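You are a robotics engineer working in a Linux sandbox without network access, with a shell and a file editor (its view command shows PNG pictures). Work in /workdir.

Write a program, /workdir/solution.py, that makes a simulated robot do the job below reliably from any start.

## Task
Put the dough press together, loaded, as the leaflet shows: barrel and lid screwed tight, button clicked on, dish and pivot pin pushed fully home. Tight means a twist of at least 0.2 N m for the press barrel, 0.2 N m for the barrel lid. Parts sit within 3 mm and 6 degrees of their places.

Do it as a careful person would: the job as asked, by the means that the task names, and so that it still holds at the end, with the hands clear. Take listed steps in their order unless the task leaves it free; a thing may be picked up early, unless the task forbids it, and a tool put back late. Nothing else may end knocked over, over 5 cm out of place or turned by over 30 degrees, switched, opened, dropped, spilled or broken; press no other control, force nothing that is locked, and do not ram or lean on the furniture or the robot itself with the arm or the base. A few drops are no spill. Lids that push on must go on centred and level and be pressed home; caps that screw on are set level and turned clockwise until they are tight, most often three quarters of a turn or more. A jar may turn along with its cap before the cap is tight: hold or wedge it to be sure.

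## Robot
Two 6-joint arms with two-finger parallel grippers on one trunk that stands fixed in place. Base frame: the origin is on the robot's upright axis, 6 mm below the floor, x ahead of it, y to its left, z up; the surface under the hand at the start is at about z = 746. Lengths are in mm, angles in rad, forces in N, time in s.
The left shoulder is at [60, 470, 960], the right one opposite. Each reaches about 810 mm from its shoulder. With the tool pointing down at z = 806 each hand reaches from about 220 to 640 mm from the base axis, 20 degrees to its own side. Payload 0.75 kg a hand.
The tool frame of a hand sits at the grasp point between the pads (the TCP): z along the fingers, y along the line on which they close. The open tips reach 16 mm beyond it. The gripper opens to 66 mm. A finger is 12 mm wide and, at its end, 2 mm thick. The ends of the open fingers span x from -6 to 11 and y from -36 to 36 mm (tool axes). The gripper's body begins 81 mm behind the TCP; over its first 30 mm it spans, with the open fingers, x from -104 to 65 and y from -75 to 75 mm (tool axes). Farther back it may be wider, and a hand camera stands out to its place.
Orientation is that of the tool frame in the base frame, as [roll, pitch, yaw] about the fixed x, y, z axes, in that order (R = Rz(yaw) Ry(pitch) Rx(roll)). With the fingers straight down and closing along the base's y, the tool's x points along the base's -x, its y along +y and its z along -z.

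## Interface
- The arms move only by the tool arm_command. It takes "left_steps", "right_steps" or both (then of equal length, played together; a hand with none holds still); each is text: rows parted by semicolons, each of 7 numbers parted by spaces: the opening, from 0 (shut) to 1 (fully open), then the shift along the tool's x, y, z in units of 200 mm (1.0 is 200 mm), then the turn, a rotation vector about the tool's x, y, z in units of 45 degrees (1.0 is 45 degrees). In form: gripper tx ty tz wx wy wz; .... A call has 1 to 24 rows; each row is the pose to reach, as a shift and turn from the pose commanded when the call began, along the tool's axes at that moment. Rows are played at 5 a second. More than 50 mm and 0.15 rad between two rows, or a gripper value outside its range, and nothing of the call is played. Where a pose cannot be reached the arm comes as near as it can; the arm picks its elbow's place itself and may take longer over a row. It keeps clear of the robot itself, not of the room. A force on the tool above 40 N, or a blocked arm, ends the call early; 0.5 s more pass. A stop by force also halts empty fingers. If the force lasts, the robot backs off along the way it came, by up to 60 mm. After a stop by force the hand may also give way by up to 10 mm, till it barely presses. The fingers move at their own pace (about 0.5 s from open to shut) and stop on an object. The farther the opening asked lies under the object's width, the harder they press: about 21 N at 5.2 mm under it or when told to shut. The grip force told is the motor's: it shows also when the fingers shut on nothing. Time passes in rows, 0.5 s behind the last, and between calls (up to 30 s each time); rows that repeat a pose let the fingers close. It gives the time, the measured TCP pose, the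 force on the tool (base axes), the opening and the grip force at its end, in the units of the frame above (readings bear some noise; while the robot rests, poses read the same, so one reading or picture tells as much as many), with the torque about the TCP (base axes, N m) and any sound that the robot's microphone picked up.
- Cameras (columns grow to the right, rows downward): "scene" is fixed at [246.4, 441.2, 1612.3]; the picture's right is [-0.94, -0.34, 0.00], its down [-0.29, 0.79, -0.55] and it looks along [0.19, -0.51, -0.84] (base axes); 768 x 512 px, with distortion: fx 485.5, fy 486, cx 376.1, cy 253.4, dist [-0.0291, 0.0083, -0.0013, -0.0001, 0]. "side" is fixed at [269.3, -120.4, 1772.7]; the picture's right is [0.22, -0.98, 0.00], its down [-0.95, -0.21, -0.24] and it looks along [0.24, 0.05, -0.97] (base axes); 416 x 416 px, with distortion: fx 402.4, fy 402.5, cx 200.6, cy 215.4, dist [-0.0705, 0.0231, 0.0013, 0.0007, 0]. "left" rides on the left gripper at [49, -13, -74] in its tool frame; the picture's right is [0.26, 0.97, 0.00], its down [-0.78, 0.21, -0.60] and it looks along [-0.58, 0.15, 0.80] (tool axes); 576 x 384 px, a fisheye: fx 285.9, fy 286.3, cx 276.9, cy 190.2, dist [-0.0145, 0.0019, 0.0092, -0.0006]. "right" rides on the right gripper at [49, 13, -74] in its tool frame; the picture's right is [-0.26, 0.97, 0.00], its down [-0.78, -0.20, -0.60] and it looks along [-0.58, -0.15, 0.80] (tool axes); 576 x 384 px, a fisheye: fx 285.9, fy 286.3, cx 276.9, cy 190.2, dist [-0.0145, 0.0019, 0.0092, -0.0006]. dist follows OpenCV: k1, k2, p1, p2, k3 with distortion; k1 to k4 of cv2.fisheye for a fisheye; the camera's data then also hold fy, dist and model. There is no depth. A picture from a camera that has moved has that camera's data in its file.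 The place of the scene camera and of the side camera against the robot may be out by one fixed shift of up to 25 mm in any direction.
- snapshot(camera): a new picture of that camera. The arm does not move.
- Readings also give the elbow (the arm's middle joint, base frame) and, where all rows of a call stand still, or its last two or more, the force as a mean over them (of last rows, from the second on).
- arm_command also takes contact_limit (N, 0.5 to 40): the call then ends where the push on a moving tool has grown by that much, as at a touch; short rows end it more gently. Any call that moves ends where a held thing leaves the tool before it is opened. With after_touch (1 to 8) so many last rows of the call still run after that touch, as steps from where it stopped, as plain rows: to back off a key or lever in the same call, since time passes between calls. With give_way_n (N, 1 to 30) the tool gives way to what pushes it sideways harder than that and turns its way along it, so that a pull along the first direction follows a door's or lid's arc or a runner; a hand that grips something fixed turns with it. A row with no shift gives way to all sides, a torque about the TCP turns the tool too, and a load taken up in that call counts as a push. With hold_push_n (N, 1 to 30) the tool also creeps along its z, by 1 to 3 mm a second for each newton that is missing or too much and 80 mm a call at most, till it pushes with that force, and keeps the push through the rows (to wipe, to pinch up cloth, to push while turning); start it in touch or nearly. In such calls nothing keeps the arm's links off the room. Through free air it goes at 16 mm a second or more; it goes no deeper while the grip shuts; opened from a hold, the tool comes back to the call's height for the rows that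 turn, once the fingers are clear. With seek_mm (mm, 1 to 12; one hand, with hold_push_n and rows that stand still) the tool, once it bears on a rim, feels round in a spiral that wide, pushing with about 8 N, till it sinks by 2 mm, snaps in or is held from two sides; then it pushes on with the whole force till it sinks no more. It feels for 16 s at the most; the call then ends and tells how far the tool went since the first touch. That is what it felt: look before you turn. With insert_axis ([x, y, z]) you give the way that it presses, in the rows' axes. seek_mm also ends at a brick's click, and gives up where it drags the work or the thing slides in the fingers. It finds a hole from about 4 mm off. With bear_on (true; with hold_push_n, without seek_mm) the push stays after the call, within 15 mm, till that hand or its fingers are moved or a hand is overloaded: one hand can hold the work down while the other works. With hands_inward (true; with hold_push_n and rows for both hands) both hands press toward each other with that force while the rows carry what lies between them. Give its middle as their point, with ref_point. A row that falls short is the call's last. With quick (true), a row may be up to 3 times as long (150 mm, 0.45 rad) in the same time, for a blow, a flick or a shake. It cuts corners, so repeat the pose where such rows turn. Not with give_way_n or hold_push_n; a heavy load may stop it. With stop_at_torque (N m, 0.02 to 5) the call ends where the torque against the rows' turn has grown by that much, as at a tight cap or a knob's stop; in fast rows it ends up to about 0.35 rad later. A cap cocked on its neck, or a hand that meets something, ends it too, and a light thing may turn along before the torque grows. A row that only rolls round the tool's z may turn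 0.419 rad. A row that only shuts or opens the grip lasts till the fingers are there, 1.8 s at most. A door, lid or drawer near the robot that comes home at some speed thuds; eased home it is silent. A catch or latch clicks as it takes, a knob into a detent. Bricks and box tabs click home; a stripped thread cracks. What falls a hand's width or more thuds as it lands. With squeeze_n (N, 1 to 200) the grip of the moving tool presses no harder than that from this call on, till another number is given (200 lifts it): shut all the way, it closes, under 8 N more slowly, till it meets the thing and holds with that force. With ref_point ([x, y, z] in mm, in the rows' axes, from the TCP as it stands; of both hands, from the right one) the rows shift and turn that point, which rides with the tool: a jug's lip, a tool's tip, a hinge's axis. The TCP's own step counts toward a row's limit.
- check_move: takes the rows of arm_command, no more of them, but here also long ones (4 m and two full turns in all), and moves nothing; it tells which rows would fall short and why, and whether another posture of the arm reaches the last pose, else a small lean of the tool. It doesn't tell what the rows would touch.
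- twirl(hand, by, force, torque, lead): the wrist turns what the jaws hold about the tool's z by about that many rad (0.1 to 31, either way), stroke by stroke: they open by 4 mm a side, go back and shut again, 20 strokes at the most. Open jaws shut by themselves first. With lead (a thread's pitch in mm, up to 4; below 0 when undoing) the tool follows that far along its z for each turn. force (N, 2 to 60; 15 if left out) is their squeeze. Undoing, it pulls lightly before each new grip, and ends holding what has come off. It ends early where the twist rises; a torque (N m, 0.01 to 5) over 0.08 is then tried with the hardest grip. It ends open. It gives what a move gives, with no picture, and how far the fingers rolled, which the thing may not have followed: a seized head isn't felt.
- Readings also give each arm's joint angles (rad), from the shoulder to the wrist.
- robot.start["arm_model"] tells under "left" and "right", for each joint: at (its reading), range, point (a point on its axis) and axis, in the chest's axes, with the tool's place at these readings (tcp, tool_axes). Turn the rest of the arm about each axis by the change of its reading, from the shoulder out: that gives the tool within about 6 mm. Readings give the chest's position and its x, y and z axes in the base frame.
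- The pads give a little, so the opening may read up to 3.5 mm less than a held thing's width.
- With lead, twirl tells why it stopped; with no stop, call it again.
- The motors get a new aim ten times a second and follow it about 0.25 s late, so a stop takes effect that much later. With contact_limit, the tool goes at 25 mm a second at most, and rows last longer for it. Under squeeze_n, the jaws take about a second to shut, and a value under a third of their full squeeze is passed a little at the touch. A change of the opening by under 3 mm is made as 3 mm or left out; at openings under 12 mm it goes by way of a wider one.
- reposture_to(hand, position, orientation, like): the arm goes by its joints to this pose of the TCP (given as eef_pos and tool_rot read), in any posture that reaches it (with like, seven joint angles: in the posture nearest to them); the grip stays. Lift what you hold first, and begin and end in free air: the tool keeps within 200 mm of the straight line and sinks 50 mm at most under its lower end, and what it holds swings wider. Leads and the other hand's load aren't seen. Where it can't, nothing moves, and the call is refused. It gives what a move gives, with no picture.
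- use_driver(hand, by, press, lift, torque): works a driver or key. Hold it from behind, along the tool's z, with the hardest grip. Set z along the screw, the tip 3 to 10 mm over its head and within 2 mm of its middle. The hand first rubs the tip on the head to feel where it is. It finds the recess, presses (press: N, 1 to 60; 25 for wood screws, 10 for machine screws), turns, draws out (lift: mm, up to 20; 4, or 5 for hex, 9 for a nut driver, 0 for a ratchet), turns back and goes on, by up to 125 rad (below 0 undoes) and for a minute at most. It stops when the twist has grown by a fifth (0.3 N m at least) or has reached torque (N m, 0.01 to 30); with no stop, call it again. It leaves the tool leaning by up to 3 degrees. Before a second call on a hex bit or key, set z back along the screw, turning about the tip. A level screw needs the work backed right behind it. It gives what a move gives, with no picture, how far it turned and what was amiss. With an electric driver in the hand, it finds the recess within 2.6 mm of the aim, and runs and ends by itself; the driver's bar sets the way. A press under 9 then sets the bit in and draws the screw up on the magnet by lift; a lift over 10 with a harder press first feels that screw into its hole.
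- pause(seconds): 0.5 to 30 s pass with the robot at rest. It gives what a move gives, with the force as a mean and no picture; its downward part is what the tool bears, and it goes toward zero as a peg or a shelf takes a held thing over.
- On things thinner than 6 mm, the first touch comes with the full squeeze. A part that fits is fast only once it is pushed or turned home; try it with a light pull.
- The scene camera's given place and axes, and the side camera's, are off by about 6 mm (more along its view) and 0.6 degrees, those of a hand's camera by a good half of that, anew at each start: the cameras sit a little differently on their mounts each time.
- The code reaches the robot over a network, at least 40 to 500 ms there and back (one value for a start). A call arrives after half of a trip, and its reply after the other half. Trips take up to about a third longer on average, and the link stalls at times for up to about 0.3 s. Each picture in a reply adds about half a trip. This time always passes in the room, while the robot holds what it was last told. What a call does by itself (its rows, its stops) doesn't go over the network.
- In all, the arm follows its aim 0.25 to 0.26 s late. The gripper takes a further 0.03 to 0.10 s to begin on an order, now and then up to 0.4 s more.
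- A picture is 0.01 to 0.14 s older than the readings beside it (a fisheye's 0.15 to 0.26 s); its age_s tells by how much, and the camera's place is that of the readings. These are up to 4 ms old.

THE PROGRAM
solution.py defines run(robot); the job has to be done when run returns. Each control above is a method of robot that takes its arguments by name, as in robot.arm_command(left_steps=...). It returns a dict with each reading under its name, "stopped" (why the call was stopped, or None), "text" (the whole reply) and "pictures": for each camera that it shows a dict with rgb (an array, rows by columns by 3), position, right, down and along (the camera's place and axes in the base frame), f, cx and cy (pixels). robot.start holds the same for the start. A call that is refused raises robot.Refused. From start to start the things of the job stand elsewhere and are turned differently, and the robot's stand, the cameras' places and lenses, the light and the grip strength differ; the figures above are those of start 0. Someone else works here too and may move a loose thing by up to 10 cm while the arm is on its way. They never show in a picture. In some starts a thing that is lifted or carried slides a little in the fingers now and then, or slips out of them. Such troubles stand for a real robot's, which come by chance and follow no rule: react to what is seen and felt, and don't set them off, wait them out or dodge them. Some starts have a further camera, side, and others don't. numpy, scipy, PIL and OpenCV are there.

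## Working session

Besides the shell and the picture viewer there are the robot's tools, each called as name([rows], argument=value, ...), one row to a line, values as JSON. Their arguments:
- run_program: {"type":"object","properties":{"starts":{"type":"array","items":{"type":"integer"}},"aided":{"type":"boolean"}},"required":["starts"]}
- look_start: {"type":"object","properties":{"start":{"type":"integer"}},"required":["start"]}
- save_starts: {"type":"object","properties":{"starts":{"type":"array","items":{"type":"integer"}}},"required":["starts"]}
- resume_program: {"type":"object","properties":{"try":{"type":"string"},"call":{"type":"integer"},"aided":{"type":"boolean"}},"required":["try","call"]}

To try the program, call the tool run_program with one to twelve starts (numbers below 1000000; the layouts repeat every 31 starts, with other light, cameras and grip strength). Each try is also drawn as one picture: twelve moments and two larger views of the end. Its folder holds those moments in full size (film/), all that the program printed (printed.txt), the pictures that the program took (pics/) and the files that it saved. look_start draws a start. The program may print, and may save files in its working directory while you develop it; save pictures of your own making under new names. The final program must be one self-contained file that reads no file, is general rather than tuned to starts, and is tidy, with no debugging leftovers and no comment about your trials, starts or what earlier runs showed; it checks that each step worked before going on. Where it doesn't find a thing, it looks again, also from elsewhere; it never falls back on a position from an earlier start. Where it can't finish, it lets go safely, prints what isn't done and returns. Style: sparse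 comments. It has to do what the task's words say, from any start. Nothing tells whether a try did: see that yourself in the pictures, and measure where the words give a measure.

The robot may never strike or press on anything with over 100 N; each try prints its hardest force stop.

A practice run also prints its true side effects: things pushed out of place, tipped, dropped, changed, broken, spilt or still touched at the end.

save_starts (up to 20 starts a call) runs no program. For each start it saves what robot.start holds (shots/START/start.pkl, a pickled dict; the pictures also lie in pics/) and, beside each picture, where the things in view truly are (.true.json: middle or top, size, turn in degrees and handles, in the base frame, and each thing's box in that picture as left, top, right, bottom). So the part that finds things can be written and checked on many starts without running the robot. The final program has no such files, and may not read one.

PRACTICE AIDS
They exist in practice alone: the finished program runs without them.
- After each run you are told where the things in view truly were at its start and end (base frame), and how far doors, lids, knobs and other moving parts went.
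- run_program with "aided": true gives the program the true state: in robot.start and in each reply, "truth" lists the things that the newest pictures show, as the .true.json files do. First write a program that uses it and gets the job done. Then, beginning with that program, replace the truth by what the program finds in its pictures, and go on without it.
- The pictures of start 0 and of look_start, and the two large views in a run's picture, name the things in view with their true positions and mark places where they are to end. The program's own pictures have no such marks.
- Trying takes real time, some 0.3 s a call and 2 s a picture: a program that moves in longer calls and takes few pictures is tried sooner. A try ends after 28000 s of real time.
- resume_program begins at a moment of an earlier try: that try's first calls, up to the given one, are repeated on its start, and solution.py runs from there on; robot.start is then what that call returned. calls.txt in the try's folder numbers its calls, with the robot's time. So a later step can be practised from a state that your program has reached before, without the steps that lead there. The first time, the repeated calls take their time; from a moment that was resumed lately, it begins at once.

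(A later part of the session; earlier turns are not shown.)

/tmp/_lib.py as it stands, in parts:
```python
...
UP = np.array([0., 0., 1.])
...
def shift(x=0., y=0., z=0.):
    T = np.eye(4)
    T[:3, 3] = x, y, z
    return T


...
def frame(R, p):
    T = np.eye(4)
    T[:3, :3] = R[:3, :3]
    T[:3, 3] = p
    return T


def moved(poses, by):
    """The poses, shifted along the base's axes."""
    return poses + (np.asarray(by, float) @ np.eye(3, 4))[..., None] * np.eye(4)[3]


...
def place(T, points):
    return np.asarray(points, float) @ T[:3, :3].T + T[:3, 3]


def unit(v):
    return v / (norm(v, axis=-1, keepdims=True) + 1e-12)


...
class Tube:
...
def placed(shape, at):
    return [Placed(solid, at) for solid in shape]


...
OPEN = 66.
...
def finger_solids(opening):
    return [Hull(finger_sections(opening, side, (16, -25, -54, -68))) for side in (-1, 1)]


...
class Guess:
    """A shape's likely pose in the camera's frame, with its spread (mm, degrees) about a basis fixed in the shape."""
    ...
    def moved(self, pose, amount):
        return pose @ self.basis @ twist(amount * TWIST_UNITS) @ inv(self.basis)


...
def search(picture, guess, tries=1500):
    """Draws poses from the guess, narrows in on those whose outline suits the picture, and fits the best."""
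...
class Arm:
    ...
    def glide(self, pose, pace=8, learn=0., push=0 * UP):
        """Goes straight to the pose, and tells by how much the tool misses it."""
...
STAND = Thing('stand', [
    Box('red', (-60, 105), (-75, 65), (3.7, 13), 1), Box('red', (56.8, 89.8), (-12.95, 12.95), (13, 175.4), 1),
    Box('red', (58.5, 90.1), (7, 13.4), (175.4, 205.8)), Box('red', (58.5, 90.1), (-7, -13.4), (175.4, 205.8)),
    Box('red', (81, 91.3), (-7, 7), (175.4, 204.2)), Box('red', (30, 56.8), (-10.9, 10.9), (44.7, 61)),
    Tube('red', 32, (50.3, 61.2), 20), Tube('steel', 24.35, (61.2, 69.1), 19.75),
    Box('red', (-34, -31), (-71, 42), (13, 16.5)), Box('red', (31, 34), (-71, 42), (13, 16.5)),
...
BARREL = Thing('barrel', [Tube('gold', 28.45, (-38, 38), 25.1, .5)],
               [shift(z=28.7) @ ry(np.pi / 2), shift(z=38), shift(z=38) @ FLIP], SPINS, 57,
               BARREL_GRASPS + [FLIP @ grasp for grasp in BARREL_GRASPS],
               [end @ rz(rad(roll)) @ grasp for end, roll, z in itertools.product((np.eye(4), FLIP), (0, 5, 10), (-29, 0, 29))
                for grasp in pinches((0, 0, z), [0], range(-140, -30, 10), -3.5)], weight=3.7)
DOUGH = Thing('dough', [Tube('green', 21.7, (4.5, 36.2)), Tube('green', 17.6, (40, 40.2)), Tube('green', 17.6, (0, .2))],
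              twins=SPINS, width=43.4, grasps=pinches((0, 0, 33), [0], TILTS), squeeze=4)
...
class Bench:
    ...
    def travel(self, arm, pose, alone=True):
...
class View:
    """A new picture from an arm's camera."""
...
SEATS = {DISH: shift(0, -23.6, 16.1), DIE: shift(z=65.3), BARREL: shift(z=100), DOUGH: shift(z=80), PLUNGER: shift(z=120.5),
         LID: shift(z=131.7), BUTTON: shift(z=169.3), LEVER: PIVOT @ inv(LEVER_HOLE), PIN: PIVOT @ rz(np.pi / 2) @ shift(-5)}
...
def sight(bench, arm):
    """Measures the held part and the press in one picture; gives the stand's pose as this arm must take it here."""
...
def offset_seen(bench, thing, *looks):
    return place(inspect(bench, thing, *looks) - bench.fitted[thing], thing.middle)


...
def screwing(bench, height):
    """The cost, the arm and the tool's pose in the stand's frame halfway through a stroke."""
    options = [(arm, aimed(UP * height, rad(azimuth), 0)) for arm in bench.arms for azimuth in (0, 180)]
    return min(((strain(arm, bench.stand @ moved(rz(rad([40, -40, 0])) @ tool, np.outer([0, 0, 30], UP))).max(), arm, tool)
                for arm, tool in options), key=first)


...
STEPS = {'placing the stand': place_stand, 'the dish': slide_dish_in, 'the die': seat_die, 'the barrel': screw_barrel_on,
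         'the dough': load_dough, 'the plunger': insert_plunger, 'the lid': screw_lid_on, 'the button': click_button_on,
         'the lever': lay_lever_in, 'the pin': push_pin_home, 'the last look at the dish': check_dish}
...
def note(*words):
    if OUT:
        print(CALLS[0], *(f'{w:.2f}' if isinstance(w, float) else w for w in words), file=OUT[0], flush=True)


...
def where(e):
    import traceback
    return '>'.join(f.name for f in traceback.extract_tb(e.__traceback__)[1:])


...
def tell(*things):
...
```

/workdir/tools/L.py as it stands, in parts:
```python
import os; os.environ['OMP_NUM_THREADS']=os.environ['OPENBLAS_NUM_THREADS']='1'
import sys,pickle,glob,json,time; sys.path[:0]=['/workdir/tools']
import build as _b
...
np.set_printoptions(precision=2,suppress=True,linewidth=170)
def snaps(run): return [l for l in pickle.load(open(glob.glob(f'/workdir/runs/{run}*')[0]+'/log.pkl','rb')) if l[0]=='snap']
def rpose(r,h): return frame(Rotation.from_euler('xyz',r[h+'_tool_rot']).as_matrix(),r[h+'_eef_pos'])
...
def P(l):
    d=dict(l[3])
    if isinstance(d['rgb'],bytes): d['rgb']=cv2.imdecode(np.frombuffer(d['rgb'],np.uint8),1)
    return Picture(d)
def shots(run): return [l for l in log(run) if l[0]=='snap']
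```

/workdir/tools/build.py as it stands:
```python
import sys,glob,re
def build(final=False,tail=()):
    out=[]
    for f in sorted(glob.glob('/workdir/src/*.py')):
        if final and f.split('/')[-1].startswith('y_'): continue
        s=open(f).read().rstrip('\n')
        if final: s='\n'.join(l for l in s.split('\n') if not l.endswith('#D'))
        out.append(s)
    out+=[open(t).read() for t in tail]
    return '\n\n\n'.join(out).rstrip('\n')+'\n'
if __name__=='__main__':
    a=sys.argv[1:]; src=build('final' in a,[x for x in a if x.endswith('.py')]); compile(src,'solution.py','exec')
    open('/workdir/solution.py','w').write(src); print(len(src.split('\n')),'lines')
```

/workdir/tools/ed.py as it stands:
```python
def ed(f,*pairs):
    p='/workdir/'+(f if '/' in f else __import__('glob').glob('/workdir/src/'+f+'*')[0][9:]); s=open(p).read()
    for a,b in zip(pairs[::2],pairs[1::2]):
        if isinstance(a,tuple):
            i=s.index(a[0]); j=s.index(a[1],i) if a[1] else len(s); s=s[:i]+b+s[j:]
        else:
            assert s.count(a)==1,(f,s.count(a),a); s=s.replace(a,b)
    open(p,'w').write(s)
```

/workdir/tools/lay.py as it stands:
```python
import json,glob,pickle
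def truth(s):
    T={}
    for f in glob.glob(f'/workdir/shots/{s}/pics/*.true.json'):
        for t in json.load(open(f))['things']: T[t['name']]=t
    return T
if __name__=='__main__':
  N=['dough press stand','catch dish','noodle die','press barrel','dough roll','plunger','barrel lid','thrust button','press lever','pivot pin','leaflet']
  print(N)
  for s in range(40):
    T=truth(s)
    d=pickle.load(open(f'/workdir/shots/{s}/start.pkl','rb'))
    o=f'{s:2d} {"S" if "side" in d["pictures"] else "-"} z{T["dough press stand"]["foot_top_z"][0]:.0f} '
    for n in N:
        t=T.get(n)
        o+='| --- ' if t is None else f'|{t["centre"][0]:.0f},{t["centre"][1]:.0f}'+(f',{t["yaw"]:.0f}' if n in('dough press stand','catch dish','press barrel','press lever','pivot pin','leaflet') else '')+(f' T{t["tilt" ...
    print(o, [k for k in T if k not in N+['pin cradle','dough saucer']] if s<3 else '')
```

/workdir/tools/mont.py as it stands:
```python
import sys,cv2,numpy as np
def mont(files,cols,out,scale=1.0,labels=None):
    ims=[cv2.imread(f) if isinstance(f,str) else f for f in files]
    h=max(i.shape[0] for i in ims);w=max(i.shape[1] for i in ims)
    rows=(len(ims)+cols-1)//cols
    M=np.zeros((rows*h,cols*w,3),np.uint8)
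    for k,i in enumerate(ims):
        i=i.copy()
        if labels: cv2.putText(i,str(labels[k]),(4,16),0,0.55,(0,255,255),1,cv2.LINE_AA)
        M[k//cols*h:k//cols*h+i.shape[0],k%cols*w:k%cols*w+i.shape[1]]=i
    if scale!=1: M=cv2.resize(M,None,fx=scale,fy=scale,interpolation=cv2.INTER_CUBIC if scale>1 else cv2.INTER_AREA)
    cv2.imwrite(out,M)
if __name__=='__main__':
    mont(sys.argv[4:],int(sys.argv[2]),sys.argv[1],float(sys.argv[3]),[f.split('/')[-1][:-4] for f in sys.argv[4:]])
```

```bash
cd /workdir && cat src/j_handling.py src/m_run.py
```

```text
# ---------------------------------------------------------------- picking up and setting down

HOVER = 45
MOST_LOAD = 13.5  # N m that a shoulder can still raise
HOLDERS = {DOUGH: SAUCER, PIN: CRADLE}
MOVABLE = (DISH, DIE, BARREL, PLUNGER, LID, BUTTON, LEVER)
FEELERS = [0 * UP, 0 * UP, *circle(5, 1.4)[[0, 2, 4, 1, 3]], *circle(7, 2.8)[[0, 3, 6, 2, 5, 1, 4]], 0 * UP, 0 * UP]
SIDESTEPS = (1.4, -1.4, 2.7, -2.7, .5, -.7)


def above(tools, height=HOVER):
    """Tool poses raised along their pads."""
    return moved(tools, unit(UP - tools[..., :3, 1] * tools[..., 2:3, 1]) * height)


def strain(arm, tools):
    """How awkward each tool pose is for the arm: more so near where it got stuck, infinitely at its limits."""
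    q = arm.inverse(tools) - .01 * arm.errors[:6]
    within = ((q > [-2.9, -1.7, .52, -2.9, .28, -2.85]) & (q < [2.9, 1.205, 2.9, 2.9, 2.08, 2.85])).all(-1)
    within &= (tools[..., 2, 2] < -.4) & (abs(tools[..., 2, 1]) < .8)
    over = np.maximum(abs(q[..., 1:]) * [1, -1, 1, -1, 1] + [-1.1, .95, -.8, .6, -2.3], 0) ** 2 @ [150, 6, 1, 5, 2]
    leaning = np.arccos(np.minimum(-tools[..., 2, 2], 1)) ** 2 + 8 * tools[..., 2, 1] ** 2
    return np.where(within, leaning + over + .05 * abs(q[..., 5]) + 3 * arm.stuck_at(tools), np.inf)


def blindness(bench, arm, tool, thing, grasp):
    """A cost that rises where the camera sees little of the press past the fingers."""
    near = [(finger_solids(thing.width), inv(arm.mount)), (thing.shape, inv(grasp @ arm.mount))]
    count = len(Outline(arm.picture, bench.press, inv(tool @ arm.mount) @ bench.stand, near).points)
    return (60 / count) ** 2 if count > 40 else 30 - count / 4


def best_tool(bench, arm, thing, grasp, poses, way=None):
    """The cost and the tool pose that suit the grasp best, for the thing in any of the poses; way holds offsets to pass."""
    tools, obstacles, best = np.array(poses) @ grasp, bench.poses([thing]), (np.inf, None)
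    passed = np.array([tools, above(tools)]) if way is None else moved(tools, way[:, None])
    openings = [thing.opening, OPEN] if way is None else [thing.opening] * len(way)
    costs, touched = strain(arm, passed).max(0), [thing, HOLDERS.get(thing), *bench.fitted]
    tips = (tools[:, 2, :3] @ finger_points(thing.opening).T).min(1) + tools[:, 2, 3]
    costs[tips < place(poses[0], thing.points)[:, 2].min() - .8] = np.inf
    weight = thing.weight * all(grasp is not drag for drag in thing.drags)
    for i in np.argsort(costs):
        if costs[i] >= best[0]:
            break
        on_table, postures = way is None and tools[i, 2, 3] < bench.table + 60, [arm.solve(tool) for tool in passed[:, i]]
        gap = min(bench.clearance(arm, q, opening, {**obstacles, thing: tool @ inv(grasp)}, touched, tips=on_table)
                  for q, tool, opening in zip(postures, passed[:, i], openings))
        if gap > 3:
            load = max(arm.loads(q)[1] + weight * arm.loads(q, AT_PADS)[1] for q in postures) if weight > 1 else 0
            cost = costs[i] + 2 * max(1 - gap / 16, 0) ** 2 + 3 * max(load + .9 - MOST_LOAD, 0) ** 2
            if way is not None and cost < best[0]:
                cost += blindness(bench, arm, moved(tools[i], way[:2].mean(0)), thing, grasp)
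            if load < MOST_LOAD and cost < best[0]:
                best = cost, tools[i]
    return best


def grips(bench, thing, pose, grasps=None):
    """All ways to take the thing at the pose, as cost, arm, grasp and tool pose; the cheapest first."""
    found = []
    for arm, grasp in itertools.product(bench.arms, grasps or thing.grasps):
        cost, tool = best_tool(bench, arm, thing, grasp, pose @ thing.twins)
        if tool is not None:
            found.append((cost, arm, grasp, tool))
    return sorted(found, key=first)


def take_hold(bench, thing, arm, grasp, tool):
    """Looks closely and grips; gives the tool pose."""
    arm.opening = OPEN
    bench.travel(arm, above(tool))
    for height in (HOVER - 6, HOVER - 12):
        planned = bench.loose[thing]
        fit = find_near(View(bench, arm), thing, planned, 6)
        if fit.score < .5:
            raise Trouble(f'the {thing.name} is not where it was')
        bench.loose[thing], change = fit.world, (fit.world - planned)[:3, 3]
        tool = moved(tool, change) if thing.spins_at(planned) else fit.world @ inv(planned) @ tool
        arm.opening = thing.opening
        arm.glide(above(tool, height), 4, .6)
        if norm(change) < 8:
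            break
    arm.glide(above(tool, 8), 8, .6)
    arm.glide(tool, 4, .1)
    arm.grip(0, thing.squeeze)
    if not thing.fills(arm.width):
        raise Trouble(f'the grip missed the {thing.name}')
    arm.hold, arm.grasp = inv(grasp), grasp
    if thing is DIE:
        arm.hold = arm.hold @ rz(heading(inv(tool @ arm.hold) @ fit.world))
    return tool


def feed(arm, tool, way, tip, enough, inside=0, lead=6, push=0):
    """Advances the held part till its tip is enough mm short of where the tool pose puts it, or rests nearer than inside.

    Where it catches sooner, it tries beside and a little harder. Tells whether it got there.
    """
    def offset():
        miss = place((arm.tool() - tool) @ arm.hold, tip)
        return -miss @ way, miss - (miss @ way) * way

    feelers, run_up = (np.outer(SIDESTEPS, np.cross(UP, way)), (9, 2)) if arm.held is LEVER else (place(swing(UP, way), FEELERS), [3])
    deepest, aside, trim, catches = offset()[0], np.zeros(3), np.zeros(3), []
    while deepest > enough:
        harder = min(1 + len(catches) / 8, 1.5)
        try:
            arm.glide(moved(tool, aside + trim - way * (max(deepest, enough + 1) - lead * harder)), 2, push=way * push * harder ** 2)
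        except Stopped:
            if arm.held.fills(arm.width) and offset()[0] < inside:
                return True
            raise
        short, beside = offset()
        note('feed', short, beside, aside); tell(arm.held)  #D
        if short > max(deepest - 1.5, enough):
            tries = sum(catch < short + 3 for catch in catches)
            if short < inside or tries >= len(feelers) or len(catches) > 25:
                return short < inside
            catches.append(min(deepest, short))
            trim = np.clip(trim + .6 * (aside - beside), -2.5, 2.5)
            aside = feelers[tries]
            for back in run_up:
                arm.glide(moved(tool, aside + trim - way * (short + back)), 3)
        deepest = min(deepest, short)
    return True


def pick(bench, thing, arm, grasp, tool):
    """Lifts the thing; where it does not come up, it is put back and counts as heavier."""
    tool = take_hold(bench, thing, arm, grasp, tool)
    arm.held, arm.burden, pose = thing, thing.weight, bench.loose.pop(thing)
    try:
        free = pose[2, 3] < bench.table + 60 or feed(arm, above(tool), UP, thing.middle, HOVER - 20)
        if free and arm.glide(above(tool), 10, .5)[2] > -20:
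            return View(bench, arm).find_held(.4)
    except Stopped:
        if not thing.fills(arm.width):
            raise
    bench.loose[thing], thing.weight = pose, thing.weight + .6
    arm.glide(tool)
    release(arm, thing.opening)
    raise Trouble(f'the {thing.name} cannot be lifted')


def release(arm, opening, way=None):
    """Eases off, opens and draws back."""
    arm.relax()
    arm.grip(min(OPEN, max(opening, arm.width + 8)))
    arm.held, arm.seat, tool = None, None, arm.tool()
    for share in (1, .8, .6, .3):
        arm.haven = above(tool, share * HOVER) if way is None else moved(tool, share * way)
        if arm.solve(arm.haven) is not None:
            arm.glide(arm.haven, 10, .3)
            return


def carrying(arm, pose):
    """The tool pose that brings the held thing to the pose."""
    return pose @ rz(heading(arm.grasp @ arm.hold) if arm.held.twins is SPINS else 0) @ inv(arm.hold)


def set_down(bench, arm, pose):
    thing, tool = arm.held, carrying(arm, pose)
    bench.travel(arm, shift(z=HOVER) @ tool)
    arm.glide(shift(z=8) @ tool, 10, .6)
    for depth in (3, 6, 9):
        if arm.glide(shift(z=-depth) @ tool, 3)[2] > 1.5:
            break
    bench.loose[thing] = tool @ arm.hold
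    release(arm, thing.opening)


def room_around(things, points):
    return np.min([footprint_gap(thing, pose, points).min(-1) for thing, pose in things], axis=0)


def free_spots(bench, thing, zones, towards):
    """Poses on the table in which the thing keeps clear of the others and of the zones; near and roomy ones first."""
    grid, spots = np.array(list(itertools.product(range(250, 620, 15), range(-330, 430, 15), [bench.table]))), []
    for pose in (SPINS[:1] if thing.spins_at(thing.rests[0]) else SPINS[::2]) @ thing.rests[0]:
        corners = place(pose, thing.points)
        points = grid[:, None] + corners[np.unique((corners[:, :2] / 12).round(), axis=0, return_index=True)[1]]
        room = room_around([*bench.poses([thing]).items(), *zones], points)
        costs = norm(grid[:, :2] - towards, axis=1) + 5 * np.maximum(38 - room, 0)
        costs[(room < 14) | (PLATFORM.gap(points).min(1) < 12) | (bench.ground.gap(points).max(1) > 8)] = np.inf
        while costs.min() < np.inf:
            spots.append((costs.min(), moved(pose, grid[costs.argmin()])))
            costs[norm(grid - grid[costs.argmin()], axis=1) < 28] = np.inf
    return [pose for _, pose in sorted(spots, key=first)]


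def find_spot(bench, thing, takes, zones, towards, onward=None):
    """Chooses a grip and a free spot from which the thing can be taken up once the stand is placed; onward prices that next grip."""
    def cheapest(bench, options, spot):
        best = np.inf, None, None
        for option in options:
            if option[0] < best[0]:
                cost, tool = best_tool(bench, option[1], thing, option[2], spot @ thing.twins)
                best = min(best, (cost + option[0], option, tool), key=first)
        return best

    retakes = sorted(((onward(*grip) if onward else 0, *grip) for grip in itertools.product(bench.arms, thing.grasps)), key=first)
    plans, future = [], bench.supposing(dict(zones).get(LANE, bench.stand))
    for spot in free_spots(bench, thing, zones, towards)[:400]:
        later, _, _ = cheapest(future, retakes, spot)
        cost, take, goal = cheapest(bench, takes * int(later < np.inf), spot)
        if cost < np.inf:
            plans.append((cost + later + .15 * len(plans), take, goal @ inv(take[2])))
            if min(map(first, plans)) < 1.5 + .5 * len(plans):
                break
    if onward and not plans:
        return find_spot(bench, thing, takes, zones, towards)
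    if not plans:
        raise Blocked(f'no place to move the {thing.name} to')
    note('ASIDE', thing.name, min(plans, key=first)[1][1].side, '->', min(plans, key=first)[2][:3, 3], 'cost', min(plans, key=first)[0])  #D
    return min(plans, key=first)[1:]


def set_aside(bench, thing, *wishes):
    takes = grips(bench, thing, bench.loose[thing])
    if not takes:
        raise Blocked(f'the {thing.name} is out of reach')
    (_, arm, grasp, tool), spot = find_spot(bench, thing, takes, *wishes)
    pick(bench, thing, arm, grasp, tool)
    set_down(bench, arm, spot)


def draw_nearer(bench, thing):
    """Slides a thing out from where it cannot be lifted, after clearing its way."""
    pose, plans = bench.loose[thing], []
    takes = grips(bench, thing, pose, thing.drags)[:6]
    for step in np.concatenate([circle(12, length) for length in (35, 70, 110, 160)]) if takes else ():
        swept = place(pose, thing.points) + np.linspace(0, step, 8)[:, None]
        gaps = {other: footprint_gap(other, at, swept).min(1) for other, at in bench.poses([thing]).items()}
        near = [other for other, gap in gaps.items() if gap.min() < min(12, gap[0] - 1)]
        if all(other in MOVABLE and other in bench.loose for other in near) and bench.ground.gap(swept[-1]).max() < 8:
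            cleared = bench.supposing(bench.stand, near)
            later = min([grip[0] for grip in grips(cleared, thing, moved(pose, step))] + [20 + step[0] / 10]) + 4 * len(near)
            for _, arm, grasp, tool in takes:
                cost = sum(best_tool(cleared, arm, thing, grasp, [moved(tool @ inv(grasp), step * share)])[0] for share in (0, .5, 1))
                plans.append((cost / 3 + later + (2 * abs(step @ tool[:3, 1]) + norm(step)) / 150, arm, grasp, tool, step, near))
    cost, arm, grasp, tool, step, near = min(plans, key=first, default=[np.inf] * 6)
    if cost == np.inf:
        raise Blocked(f'the {thing.name} is out of reach')
    note('DRAW', thing.name, arm.side, step, 'cost', cost)  #D
    for other in near:
        zones = [(thing, moved(pose, step * share + margin)) for share in (0, .5, 1) for margin in circle(4, 20)]
        set_aside(bench, other, zones + [(LANE, bench.stand)], bench.loose[other][:2, 3])
    tool = take_hold(bench, thing, arm, grasp, tool)
    miss = arm.glide(moved(tool, step + UP), 6)
    bench.loose[thing] = moved(bench.loose[thing], step + miss * [1, 1, 0])
    release(arm, thing.opening)
# ---------------------------------------------------------------- the whole job

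STEPS = {'placing the stand': place_stand, 'the dish': slide_dish_in, 'the die': seat_die, 'the barrel': screw_barrel_on,
         'the dough': load_dough, 'the plunger': insert_plunger, 'the lid': screw_lid_on, 'the button': click_button_on,
         'the lever': lay_lever_in, 'the pin': push_pin_home, 'the last look at the dish': check_dish}


def wake(bench):
    for arm in bench.arms[::-1]:
        arm.restart(arm.solve(aimed((340, -440 * arm.sign, bench.table + 315), 0, 0)))
        find_mount(arm, [arm.picture, View(bench, arm).picture])


def take_stock(bench):
    """Measures the stand with both arms, seeking it anew where it has gone, and then finds the loose things."""
    for _ in range(4):
        if all(measure_stand(bench, [arm], 2 if bench.ground else 5) for arm in bench.arms):
            return look_around(bench)
        bench.calibration.disturb(25, .2, find_stand(bench) @ inv(bench.stand))
    raise Trouble('the stand cannot be measured')


def fallen(bench, thing, pose):
    return moved(pose, UP * (bench.table - place(pose, thing.points)[:, 2].min()))


def back_off(bench):
    """Brings the hands into free air and puts down what they carry; a part that stays in the press is left for its step to check."""
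    for arm in bench.arms:
        if arm.held and not arm.held.fills(arm.width):
            if arm.seat is None:
                bench.loose[arm.held] = fallen(bench, arm.held, arm.tool() @ arm.hold)
            else:
                bench.fitted[arm.held] = arm.seat
            arm.held, arm.seat, arm.burden = None, None, 0
        if not arm.held and arm.opening == 0 and arm.width > 4:
            arm.relax()
            arm.grip(min(OPEN, arm.width + 18))
        stuck = arm.haven is not None and norm(arm.glide(arm.haven, 6)) > 16
        if stuck and arm.seat is not None:
            let_go(bench, arm, arm.seat)
    for arm in bench.arms:
        if arm.held:
            put_by(bench, arm)


def lay_down(bench, arm):
    """Lowers what the hand still holds straight down till it rests, and lets go."""
    tool = arm.tool()
    with contextlib.suppress(Trouble):
        for depth in np.arange(5, tool[2, 3] - bench.table, 5):
            if arm.glide(shift(z=-depth) @ tool)[2] > 5:
                break
    release(arm, arm.held.opening)


def attempt(bench, step, fresh):
    for left in range(6)[::-1]:
        try:
            if fresh:
                back_off(bench)
                take_stock(bench)
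            return step(bench)
        except Exception as trouble:
            note('TROUBLE', repr(trouble), where(trouble))  #D
            fresh = True
            if not left:
                raise


def run(robot):
    bench, left = Bench(robot), list(STEPS)
    try:
        wake(bench)
        while left:
            note('=====', left[0])  #D
            attempt(bench, STEPS[left[0]], bench.ground is None)
            left.pop(0)
    except Exception as trouble:
        print(f'Gave up because {trouble}. Not done: {", ".join(left)}.')
        with contextlib.suppress(Trouble, robot.Refused):
            back_off(bench)
    for arm in bench.arms:
        with contextlib.suppress(Trouble, robot.Refused):
            if arm.held:
                lay_down(bench, arm)
            bench.park(arm)
```

```bash
cd /workdir && args=""; for s in 141 142 143 144 145 146 147 148 149 150 151 152; do c=$(grep "SEEN dough" runs/074_start$s/out.txt | tail -1 | cut -d' ' -f1); args="$args 074_start$s:$c"; grep "SEEN dough" -A1 runs/074_start$s/out.txt | tail -2 | tr '\n' ' ' | cut -c1-130; echo; done; RAW=1 SC=3 BOX=240,60,360,180 COLS=4 python3 tools/show.py $args
```

```text
407 SEEN dough [-2.34  0.97  2.96] [-0.16 -0.25  0.  ] 0.97 407 TRUE dough [ -1.9   2.7 100. ] yaw -37 tilt 0 [ 80. 120.] 

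311 SEEN dough [-2.12 -0.49  2.06] [ 0.   -0.04  0.  ] 0.76 311 TRUE dough [-2.   0.4 99. ] yaw -92 tilt 0 [ 79. 119.] 

392 SEEN dough [-1.12 -0.18  2.63] [-0.16  0.02  0.  ] 0.83 392 TRUE dough [  0.9  -1.2 100. ] yaw -84 tilt 0 [ 80. 120.] 

407 SEEN dough [-2.73  0.63  1.31] [-0.02 -0.15  0.  ] 0.69 407 TRUE dough [ -1.8   0.2 100. ] yaw -97 tilt 0 [ 80. 120.] 

326 SEEN dough [-0.22 -1.59  2.45] [ 0.03 -0.08  0.  ] 0.80 326 TRUE dough [  0.9  -1.2 100. ] yaw -71 tilt 0 [ 80. 120.] 

465 SEEN dough [-3.44  1.77  1.68] [-0.08 -0.18 -0.  ] 0.69 465 TRUE dough [ -2.5   2.4 100. ] yaw -97 tilt 0 [ 80. 120.] 

306 SEEN dough [-2.24 -1.63  2.86] [ 0.11 -0.08  0.  ] 0.74 306 TRUE dough [-1.7 -2.  99. ] yaw -83 tilt 0 [ 79. 119.] 

295 SEEN dough [-0.33 -0.67  2.44] [ 0.02 -0.06  0.  ] 0.66 295 TRUE dough [ -0.    0.1 100. ] yaw -34 tilt 0 [ 80. 120.] 

386 SEEN dough [-0.79 -1.82  3.13] [ 0.25 -0.05  0.  ] 0.71 386 TRUE dough [ -0.2  -2.5 100. ] yaw -118 tilt 0 [ 80. 120.] 

410 SEEN dough [ 1.68 -2.51  2.25] [ 0.12  0.32 -0.  ] 0.95 410 TRUE dough [  2.4  -2.2 100. ] yaw -38 tilt 0 [ 80. 120.] 

310 SEEN dough [ 0.49 -1.75  2.95] [ 0.23  0.09 -0.  ] 0.90 310 TRUE dough [  1.5  -1.7 100. ] yaw -92 tilt 0 [ 80. 120.] 

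370 SEEN dough [-1.98 -2.24  2.1 ] [ 0.17 -0.05  0.  ] 0.84 370 TRUE dough [-1.3 -1.1 99. ] yaw -60 tilt 0 [ 79. 119.] 
```

View /workdir/v/m.png

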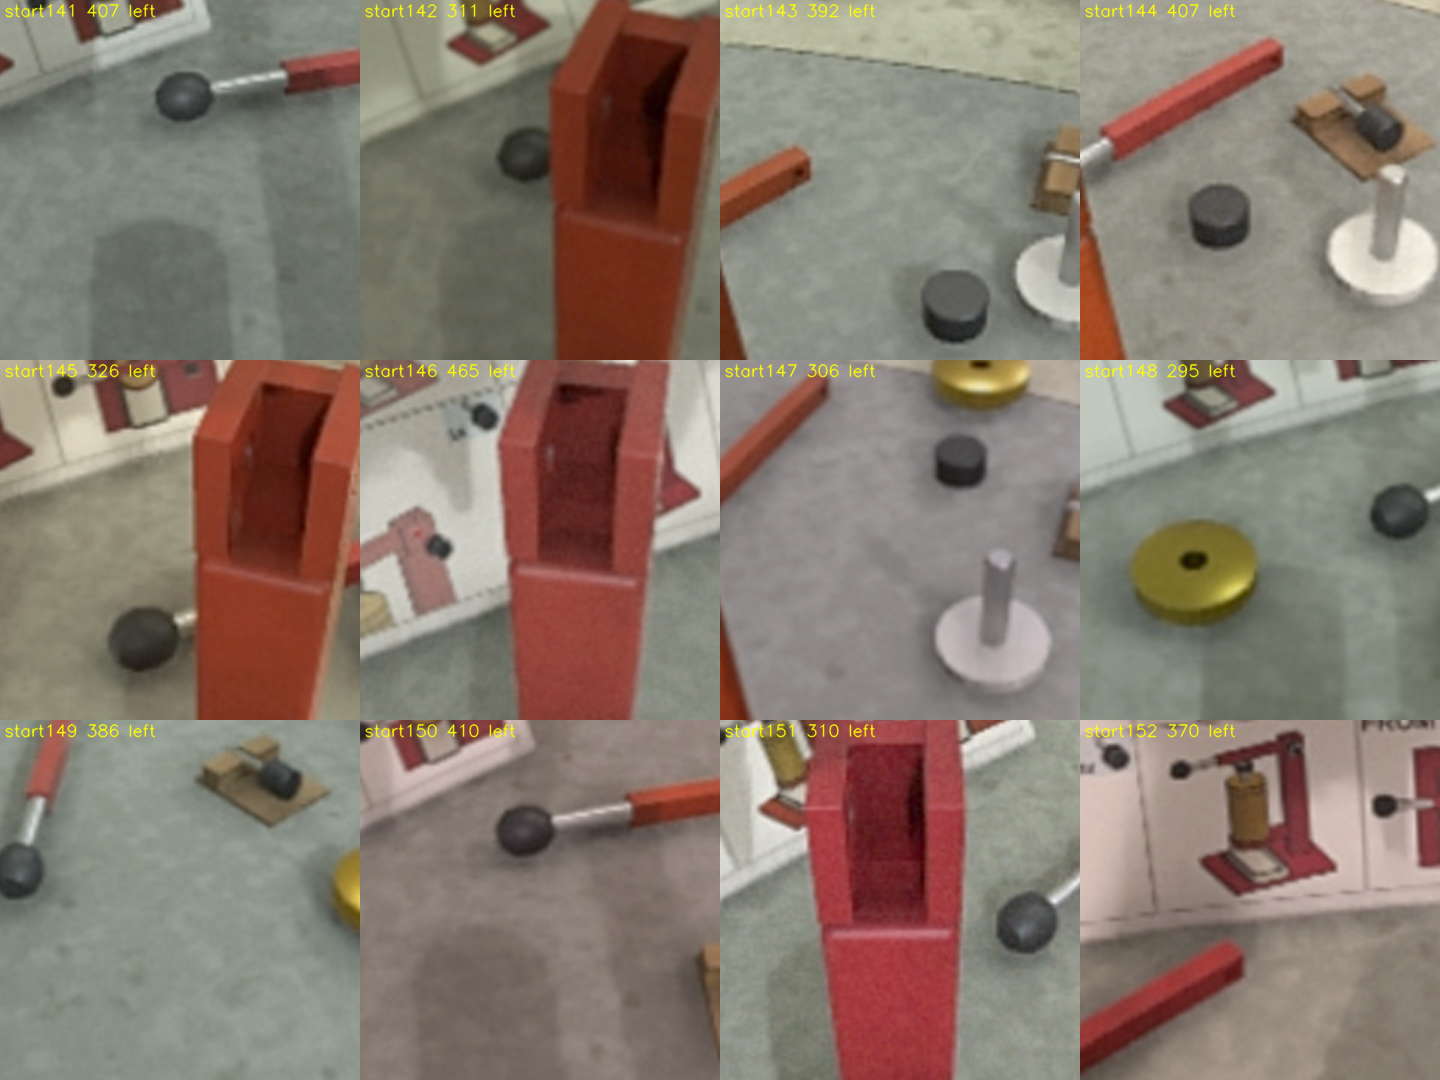

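```bash
cd /workdir && args=""; for s in 141 142 143 144 145 146 147 148 149 150 151 152; do c=$(grep "SEEN dough" runs/074_start$s/out.txt | tail -1 | cut -d' ' -f1); args="$args 074_start$s:$c"; done; SC=2.4 BOX=230,190,370,330 COLS=4 python3 tools/show.py $args
```

```text
(no output)
```

View /workdir/v/m.png

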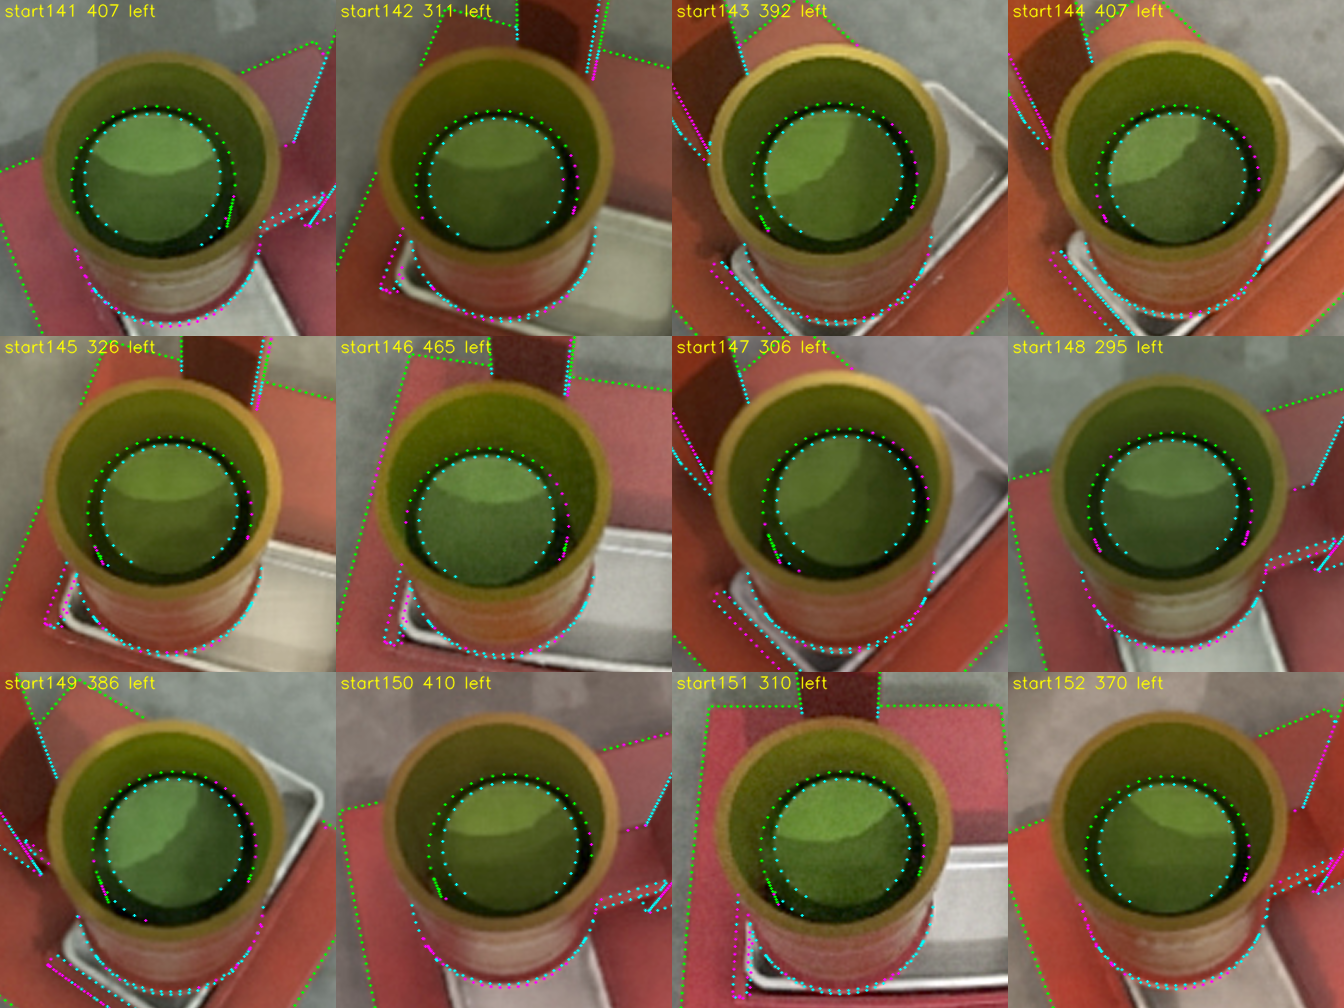

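```bash
cd /workdir && cat > dev/dough3.py <<'EOF'
import sys,re; sys.path.insert(0,'/workdir/tools')
from L import *
order=list(SEATS); t=DOUGH; seat=SEATS[t]; R=[]
def sh(r,b=21.7): return [Tube('green', b, (4.5, 36.2)), Tube('green', r, (40, 40.2)), Tube('green', r, (0, .2))]
V=[(sh(17.6),(2,2,3,1,1,.1),0),(sh(18,22),(2,2,3,1,1,.1),0),(sh(18,22),(2,2,.5,.3,.3,.1),0),(sh(17.6),(2,2,.3,.3,.3,.1),0),(sh(18,22),(2,2,.5,.3,.3,.1),1)]
for d in sorted(sum((glob.glob('/workdir/runs/'+g) for g in sys.argv[1].split(',')),[])):
    run=d.split('/')[-1]; S={l[2]:l for l in shots(run)}
    for m in re.finditer(r'(\d+) SEEN (dough) .*\n\d+ TRUE \w+ \[(.*?)\]',open(d+'/out.txt').read()):
        s=S[int(m[1])]
        if len(s[8])<2: continue
        true=np.array(m[3].split(),float); row=[]
        for shape,sp,withbarrel in V:
            st=s[8][0]['pose']; hand=[(finger_solids(s[5]),inv(s[6]))]
            if withbarrel: st=search(P(s),Guess(STAND.shape+placed(BARREL.shape,SEATS[BARREL]),st,(1,1,1,.3,.3,.3),shift(20,0,60),hand)).pose
            bl=hand+[(STAND.shape,st)]+[(o.shape,st@SEATS[o]) for o in order[:order.index(t)]]
            f=search(P(s),Guess(shape,st@seat,sp,frame(seat.T,t.middle),bl)); o=place(inv(st)@f.pose,t.middle); row.append([*(o-true),f.score,norm(o[:2])])
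        R.append(row)
R=np.array(R); print(len(R)); print(R.mean(0)); print(R.std(0))
for k in (2,3,4): print(np.sort(R[:,k,4]).round(1))
EOF
time python3 dev/dough3.py '074*,070*,067*,062*'
```

```text
47
[[-0.69 -0.39  2.78  0.78  2.06]
 [-0.33 -0.17  0.55  0.8   1.95]
 [-0.32 -0.17  0.55  0.79  2.04]
 [-0.14  0.01  0.6   0.69  1.96]
 [-0.25 -0.19  0.5   0.77  1.96]]
[[0.55 0.72 0.88 0.1  0.87]
 [0.48 0.44 0.64 0.09 0.85]
 [0.46 0.42 0.5  0.09 0.92]
 [0.46 0.41 0.5  0.09 0.89]
 [0.55 0.39 0.49 0.13 0.91]]
[0.1 0.2 0.5 0.7 0.8 0.8 0.8 1.  1.  1.1 1.2 1.3 1.4 1.4 1.4 1.6 1.7 1.8 1.9 1.9 2.1 2.1 2.2 2.2 2.2 2.2 2.2 2.3 2.4 2.5 2.6 2.6 2.7 2.7 2.8 2.8 2.8 2.8 2.8 3.  3.1 3.2
 3.2 3.3 3.4 3.4 3.7]
[0.4 0.4 0.4 0.5 0.6 0.7 0.7 0.8 0.9 0.9 0.9 1.1 1.3 1.3 1.5 1.8 1.8 1.8 1.8 1.9 1.9 2.1 2.1 2.2 2.2 2.3 2.3 2.3 2.3 2.3 2.4 2.5 2.6 2.7 2.7 2.8 2.8 2.8 2.9 2.9 2.9 3.
 3.  3.  3.1 3.2 3.3]
[0.  0.1 0.2 0.5 0.6 0.6 0.7 1.  1.  1.1 1.2 1.3 1.4 1.5 1.5 1.6 1.7 1.8 1.9 1.9 1.9 2.  2.  2.1 2.2 2.2 2.2 2.2 2.3 2.3 2.4 2.5 2.5 2.6 2.7 2.7 2.7 2.7 2.8 2.8 3.  3.
 3.1 3.1 3.2 3.4 3.5]
real	0m25.282s
user	0m21.339s
sys	0m2.581s
```

```bash
cd /workdir && python3 - <<'EOF'
import sys; sys.path.insert(0,'tools')
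from ed import ed
ed('g_', "[Tube('green', 21.7, (4.5, 36.2)), Tube('green', 17.6, (40, 40.2)), Tube('green', 17.6, (0, .2))]", "[Tube('green', 21.7, (4.5, 36.2)), Tube('green', 17.9, (40, 40.2)), Tube('green', 17.9, (0, .2))]")
EOF
cat > dev/t_drag.py <<'EOF'
def dough_off(bench):
    return offset_seen(bench, DOUGH, (2, 2, .5, .3, .3, .1), (-5, 6, 16)) * [1, 1, 0]

def experiment(bench):
    for depth, far in ((0, 3), (1, 3), (2, 4), (3, 5), (1.5, 7)):
        off = dough_off(bench); way = -unit(off)
        _, arm, middle = screwing(bench, 0)
        arm.opening = OPEN / 2
        touch = frame(middle, off - 6 * way + 120 * UP) @ shift(-3.6, 0, -16)
        bench.travel(arm, bench.stand @ moved(touch, 45 * UP))
        stand, arm.opening = sight(bench, arm), 0
        for h in (26, 8, 3):
            arm.glide(stand @ moved(touch, h * UP), 4, .4)
        for o in (-depth * UP, -depth * UP + way * far / 2, -depth * UP + way * far):
            arm.glide(stand @ moved(touch, o), 1); tell(DOUGH)
        View(bench, arm)
        arm.glide(stand @ moved(touch, way * far + 6 * UP), 2); tell(DOUGH)
        arm.glide(stand @ moved(touch, 45 * UP), 8, .3)
        note('DRAG', depth, far, off)
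    dough_off(bench)
for k in list(STEPS)[5:]: del STEPS[k]
def _once(bench):
    try: experiment(bench)
    except Exception as e: note('ERR', repr(e), where(e))
STEPS['x'] = _once
EOF
python3 tools/build.py dev/t_run.py dev/t_drag.py
```

```text
2447 lines
```

resume_program(try="074_start150", call=411, aided=true)

```text
start 150: the program ran to its end; ended at 830 s after 71 calls; force stops 0; side effects: none; picture: runs/078_start150/film.png
truly, at the start (base frame, mm): dough press stand middle [512.0, 53.0, 851.0], turned 156.0 degrees; catch dish middle [355.0, 345.0, 757.0], turned 25.0 degrees; noodle die middle [329.0, 93.0, 756.0], turned -178.0 degrees; dough roll middle [479.0, 257.0, 773.0], turned -93.0 degrees; plunger middle [320.0, -271.0, 777.0], turned 105.0 degrees; press lever middle [561.0, -183.0, 760.0], turned -109.0 degrees; pivot pin middle [443.0, -124.0, 762.0], turned -126.0 degrees; press barrel middle [286.0, 229.0, 777.0], turned 15.0 degrees; barrel lid middle [273.0, -185.0, 758.0], turned -110.0 degrees; thrust button middle [310.0, -18.0, 757.0], turned 130.0 degrees; pin cradle middle [440.0, -123.0, 756.0], turned -125.0 degrees; dough saucer middle [479.0, 257.0, 755.0], turned -93.0 degrees
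truly, at the end (base frame, mm): dough press stand middle [345.0, 50.0, 851.0], turned -115.0 degrees; catch dish middle [339.0, 76.0, 772.0], turned 65.0 degrees; noodle die middle [359.0, 67.0, 821.0], turned -72.0 degrees; dough roll middle [357.0, 67.0, 848.0], turned -152.0 degrees; plunger middle [320.0, -271.0, 777.0], turned 105.0 degrees; press lever middle [561.0, -183.0, 760.0], turned -109.0 degrees; pivot pin middle [443.0, -123.0, 762.0], turned -127.0 degrees; press barrel middle [359.0, 68.0, 849.0], turned 31.0 degrees; barrel lid middle [273.0, -185.0, 758.0], turned -110.0 degrees; thrust button middle [261.0, -103.0, 757.0], turned 130.0 degrees; folded teal t-shirt middle [469.0, 552.0, 778.0]; pink tray middle [323.0, -533.0, 763.0], turned -92.0 degrees; folded grey t-shirt middle [463.0, 546.0, 758.0]; blue tiffin tin middle [525.0, -447.0, 769.0], turned -2.0 degrees; dough saucer middle [479.0, 257.0, 755.0], turned -93.0 degrees; tiffin lid middle [518.0, -607.0, 762.0], turned -92.0 degrees
```

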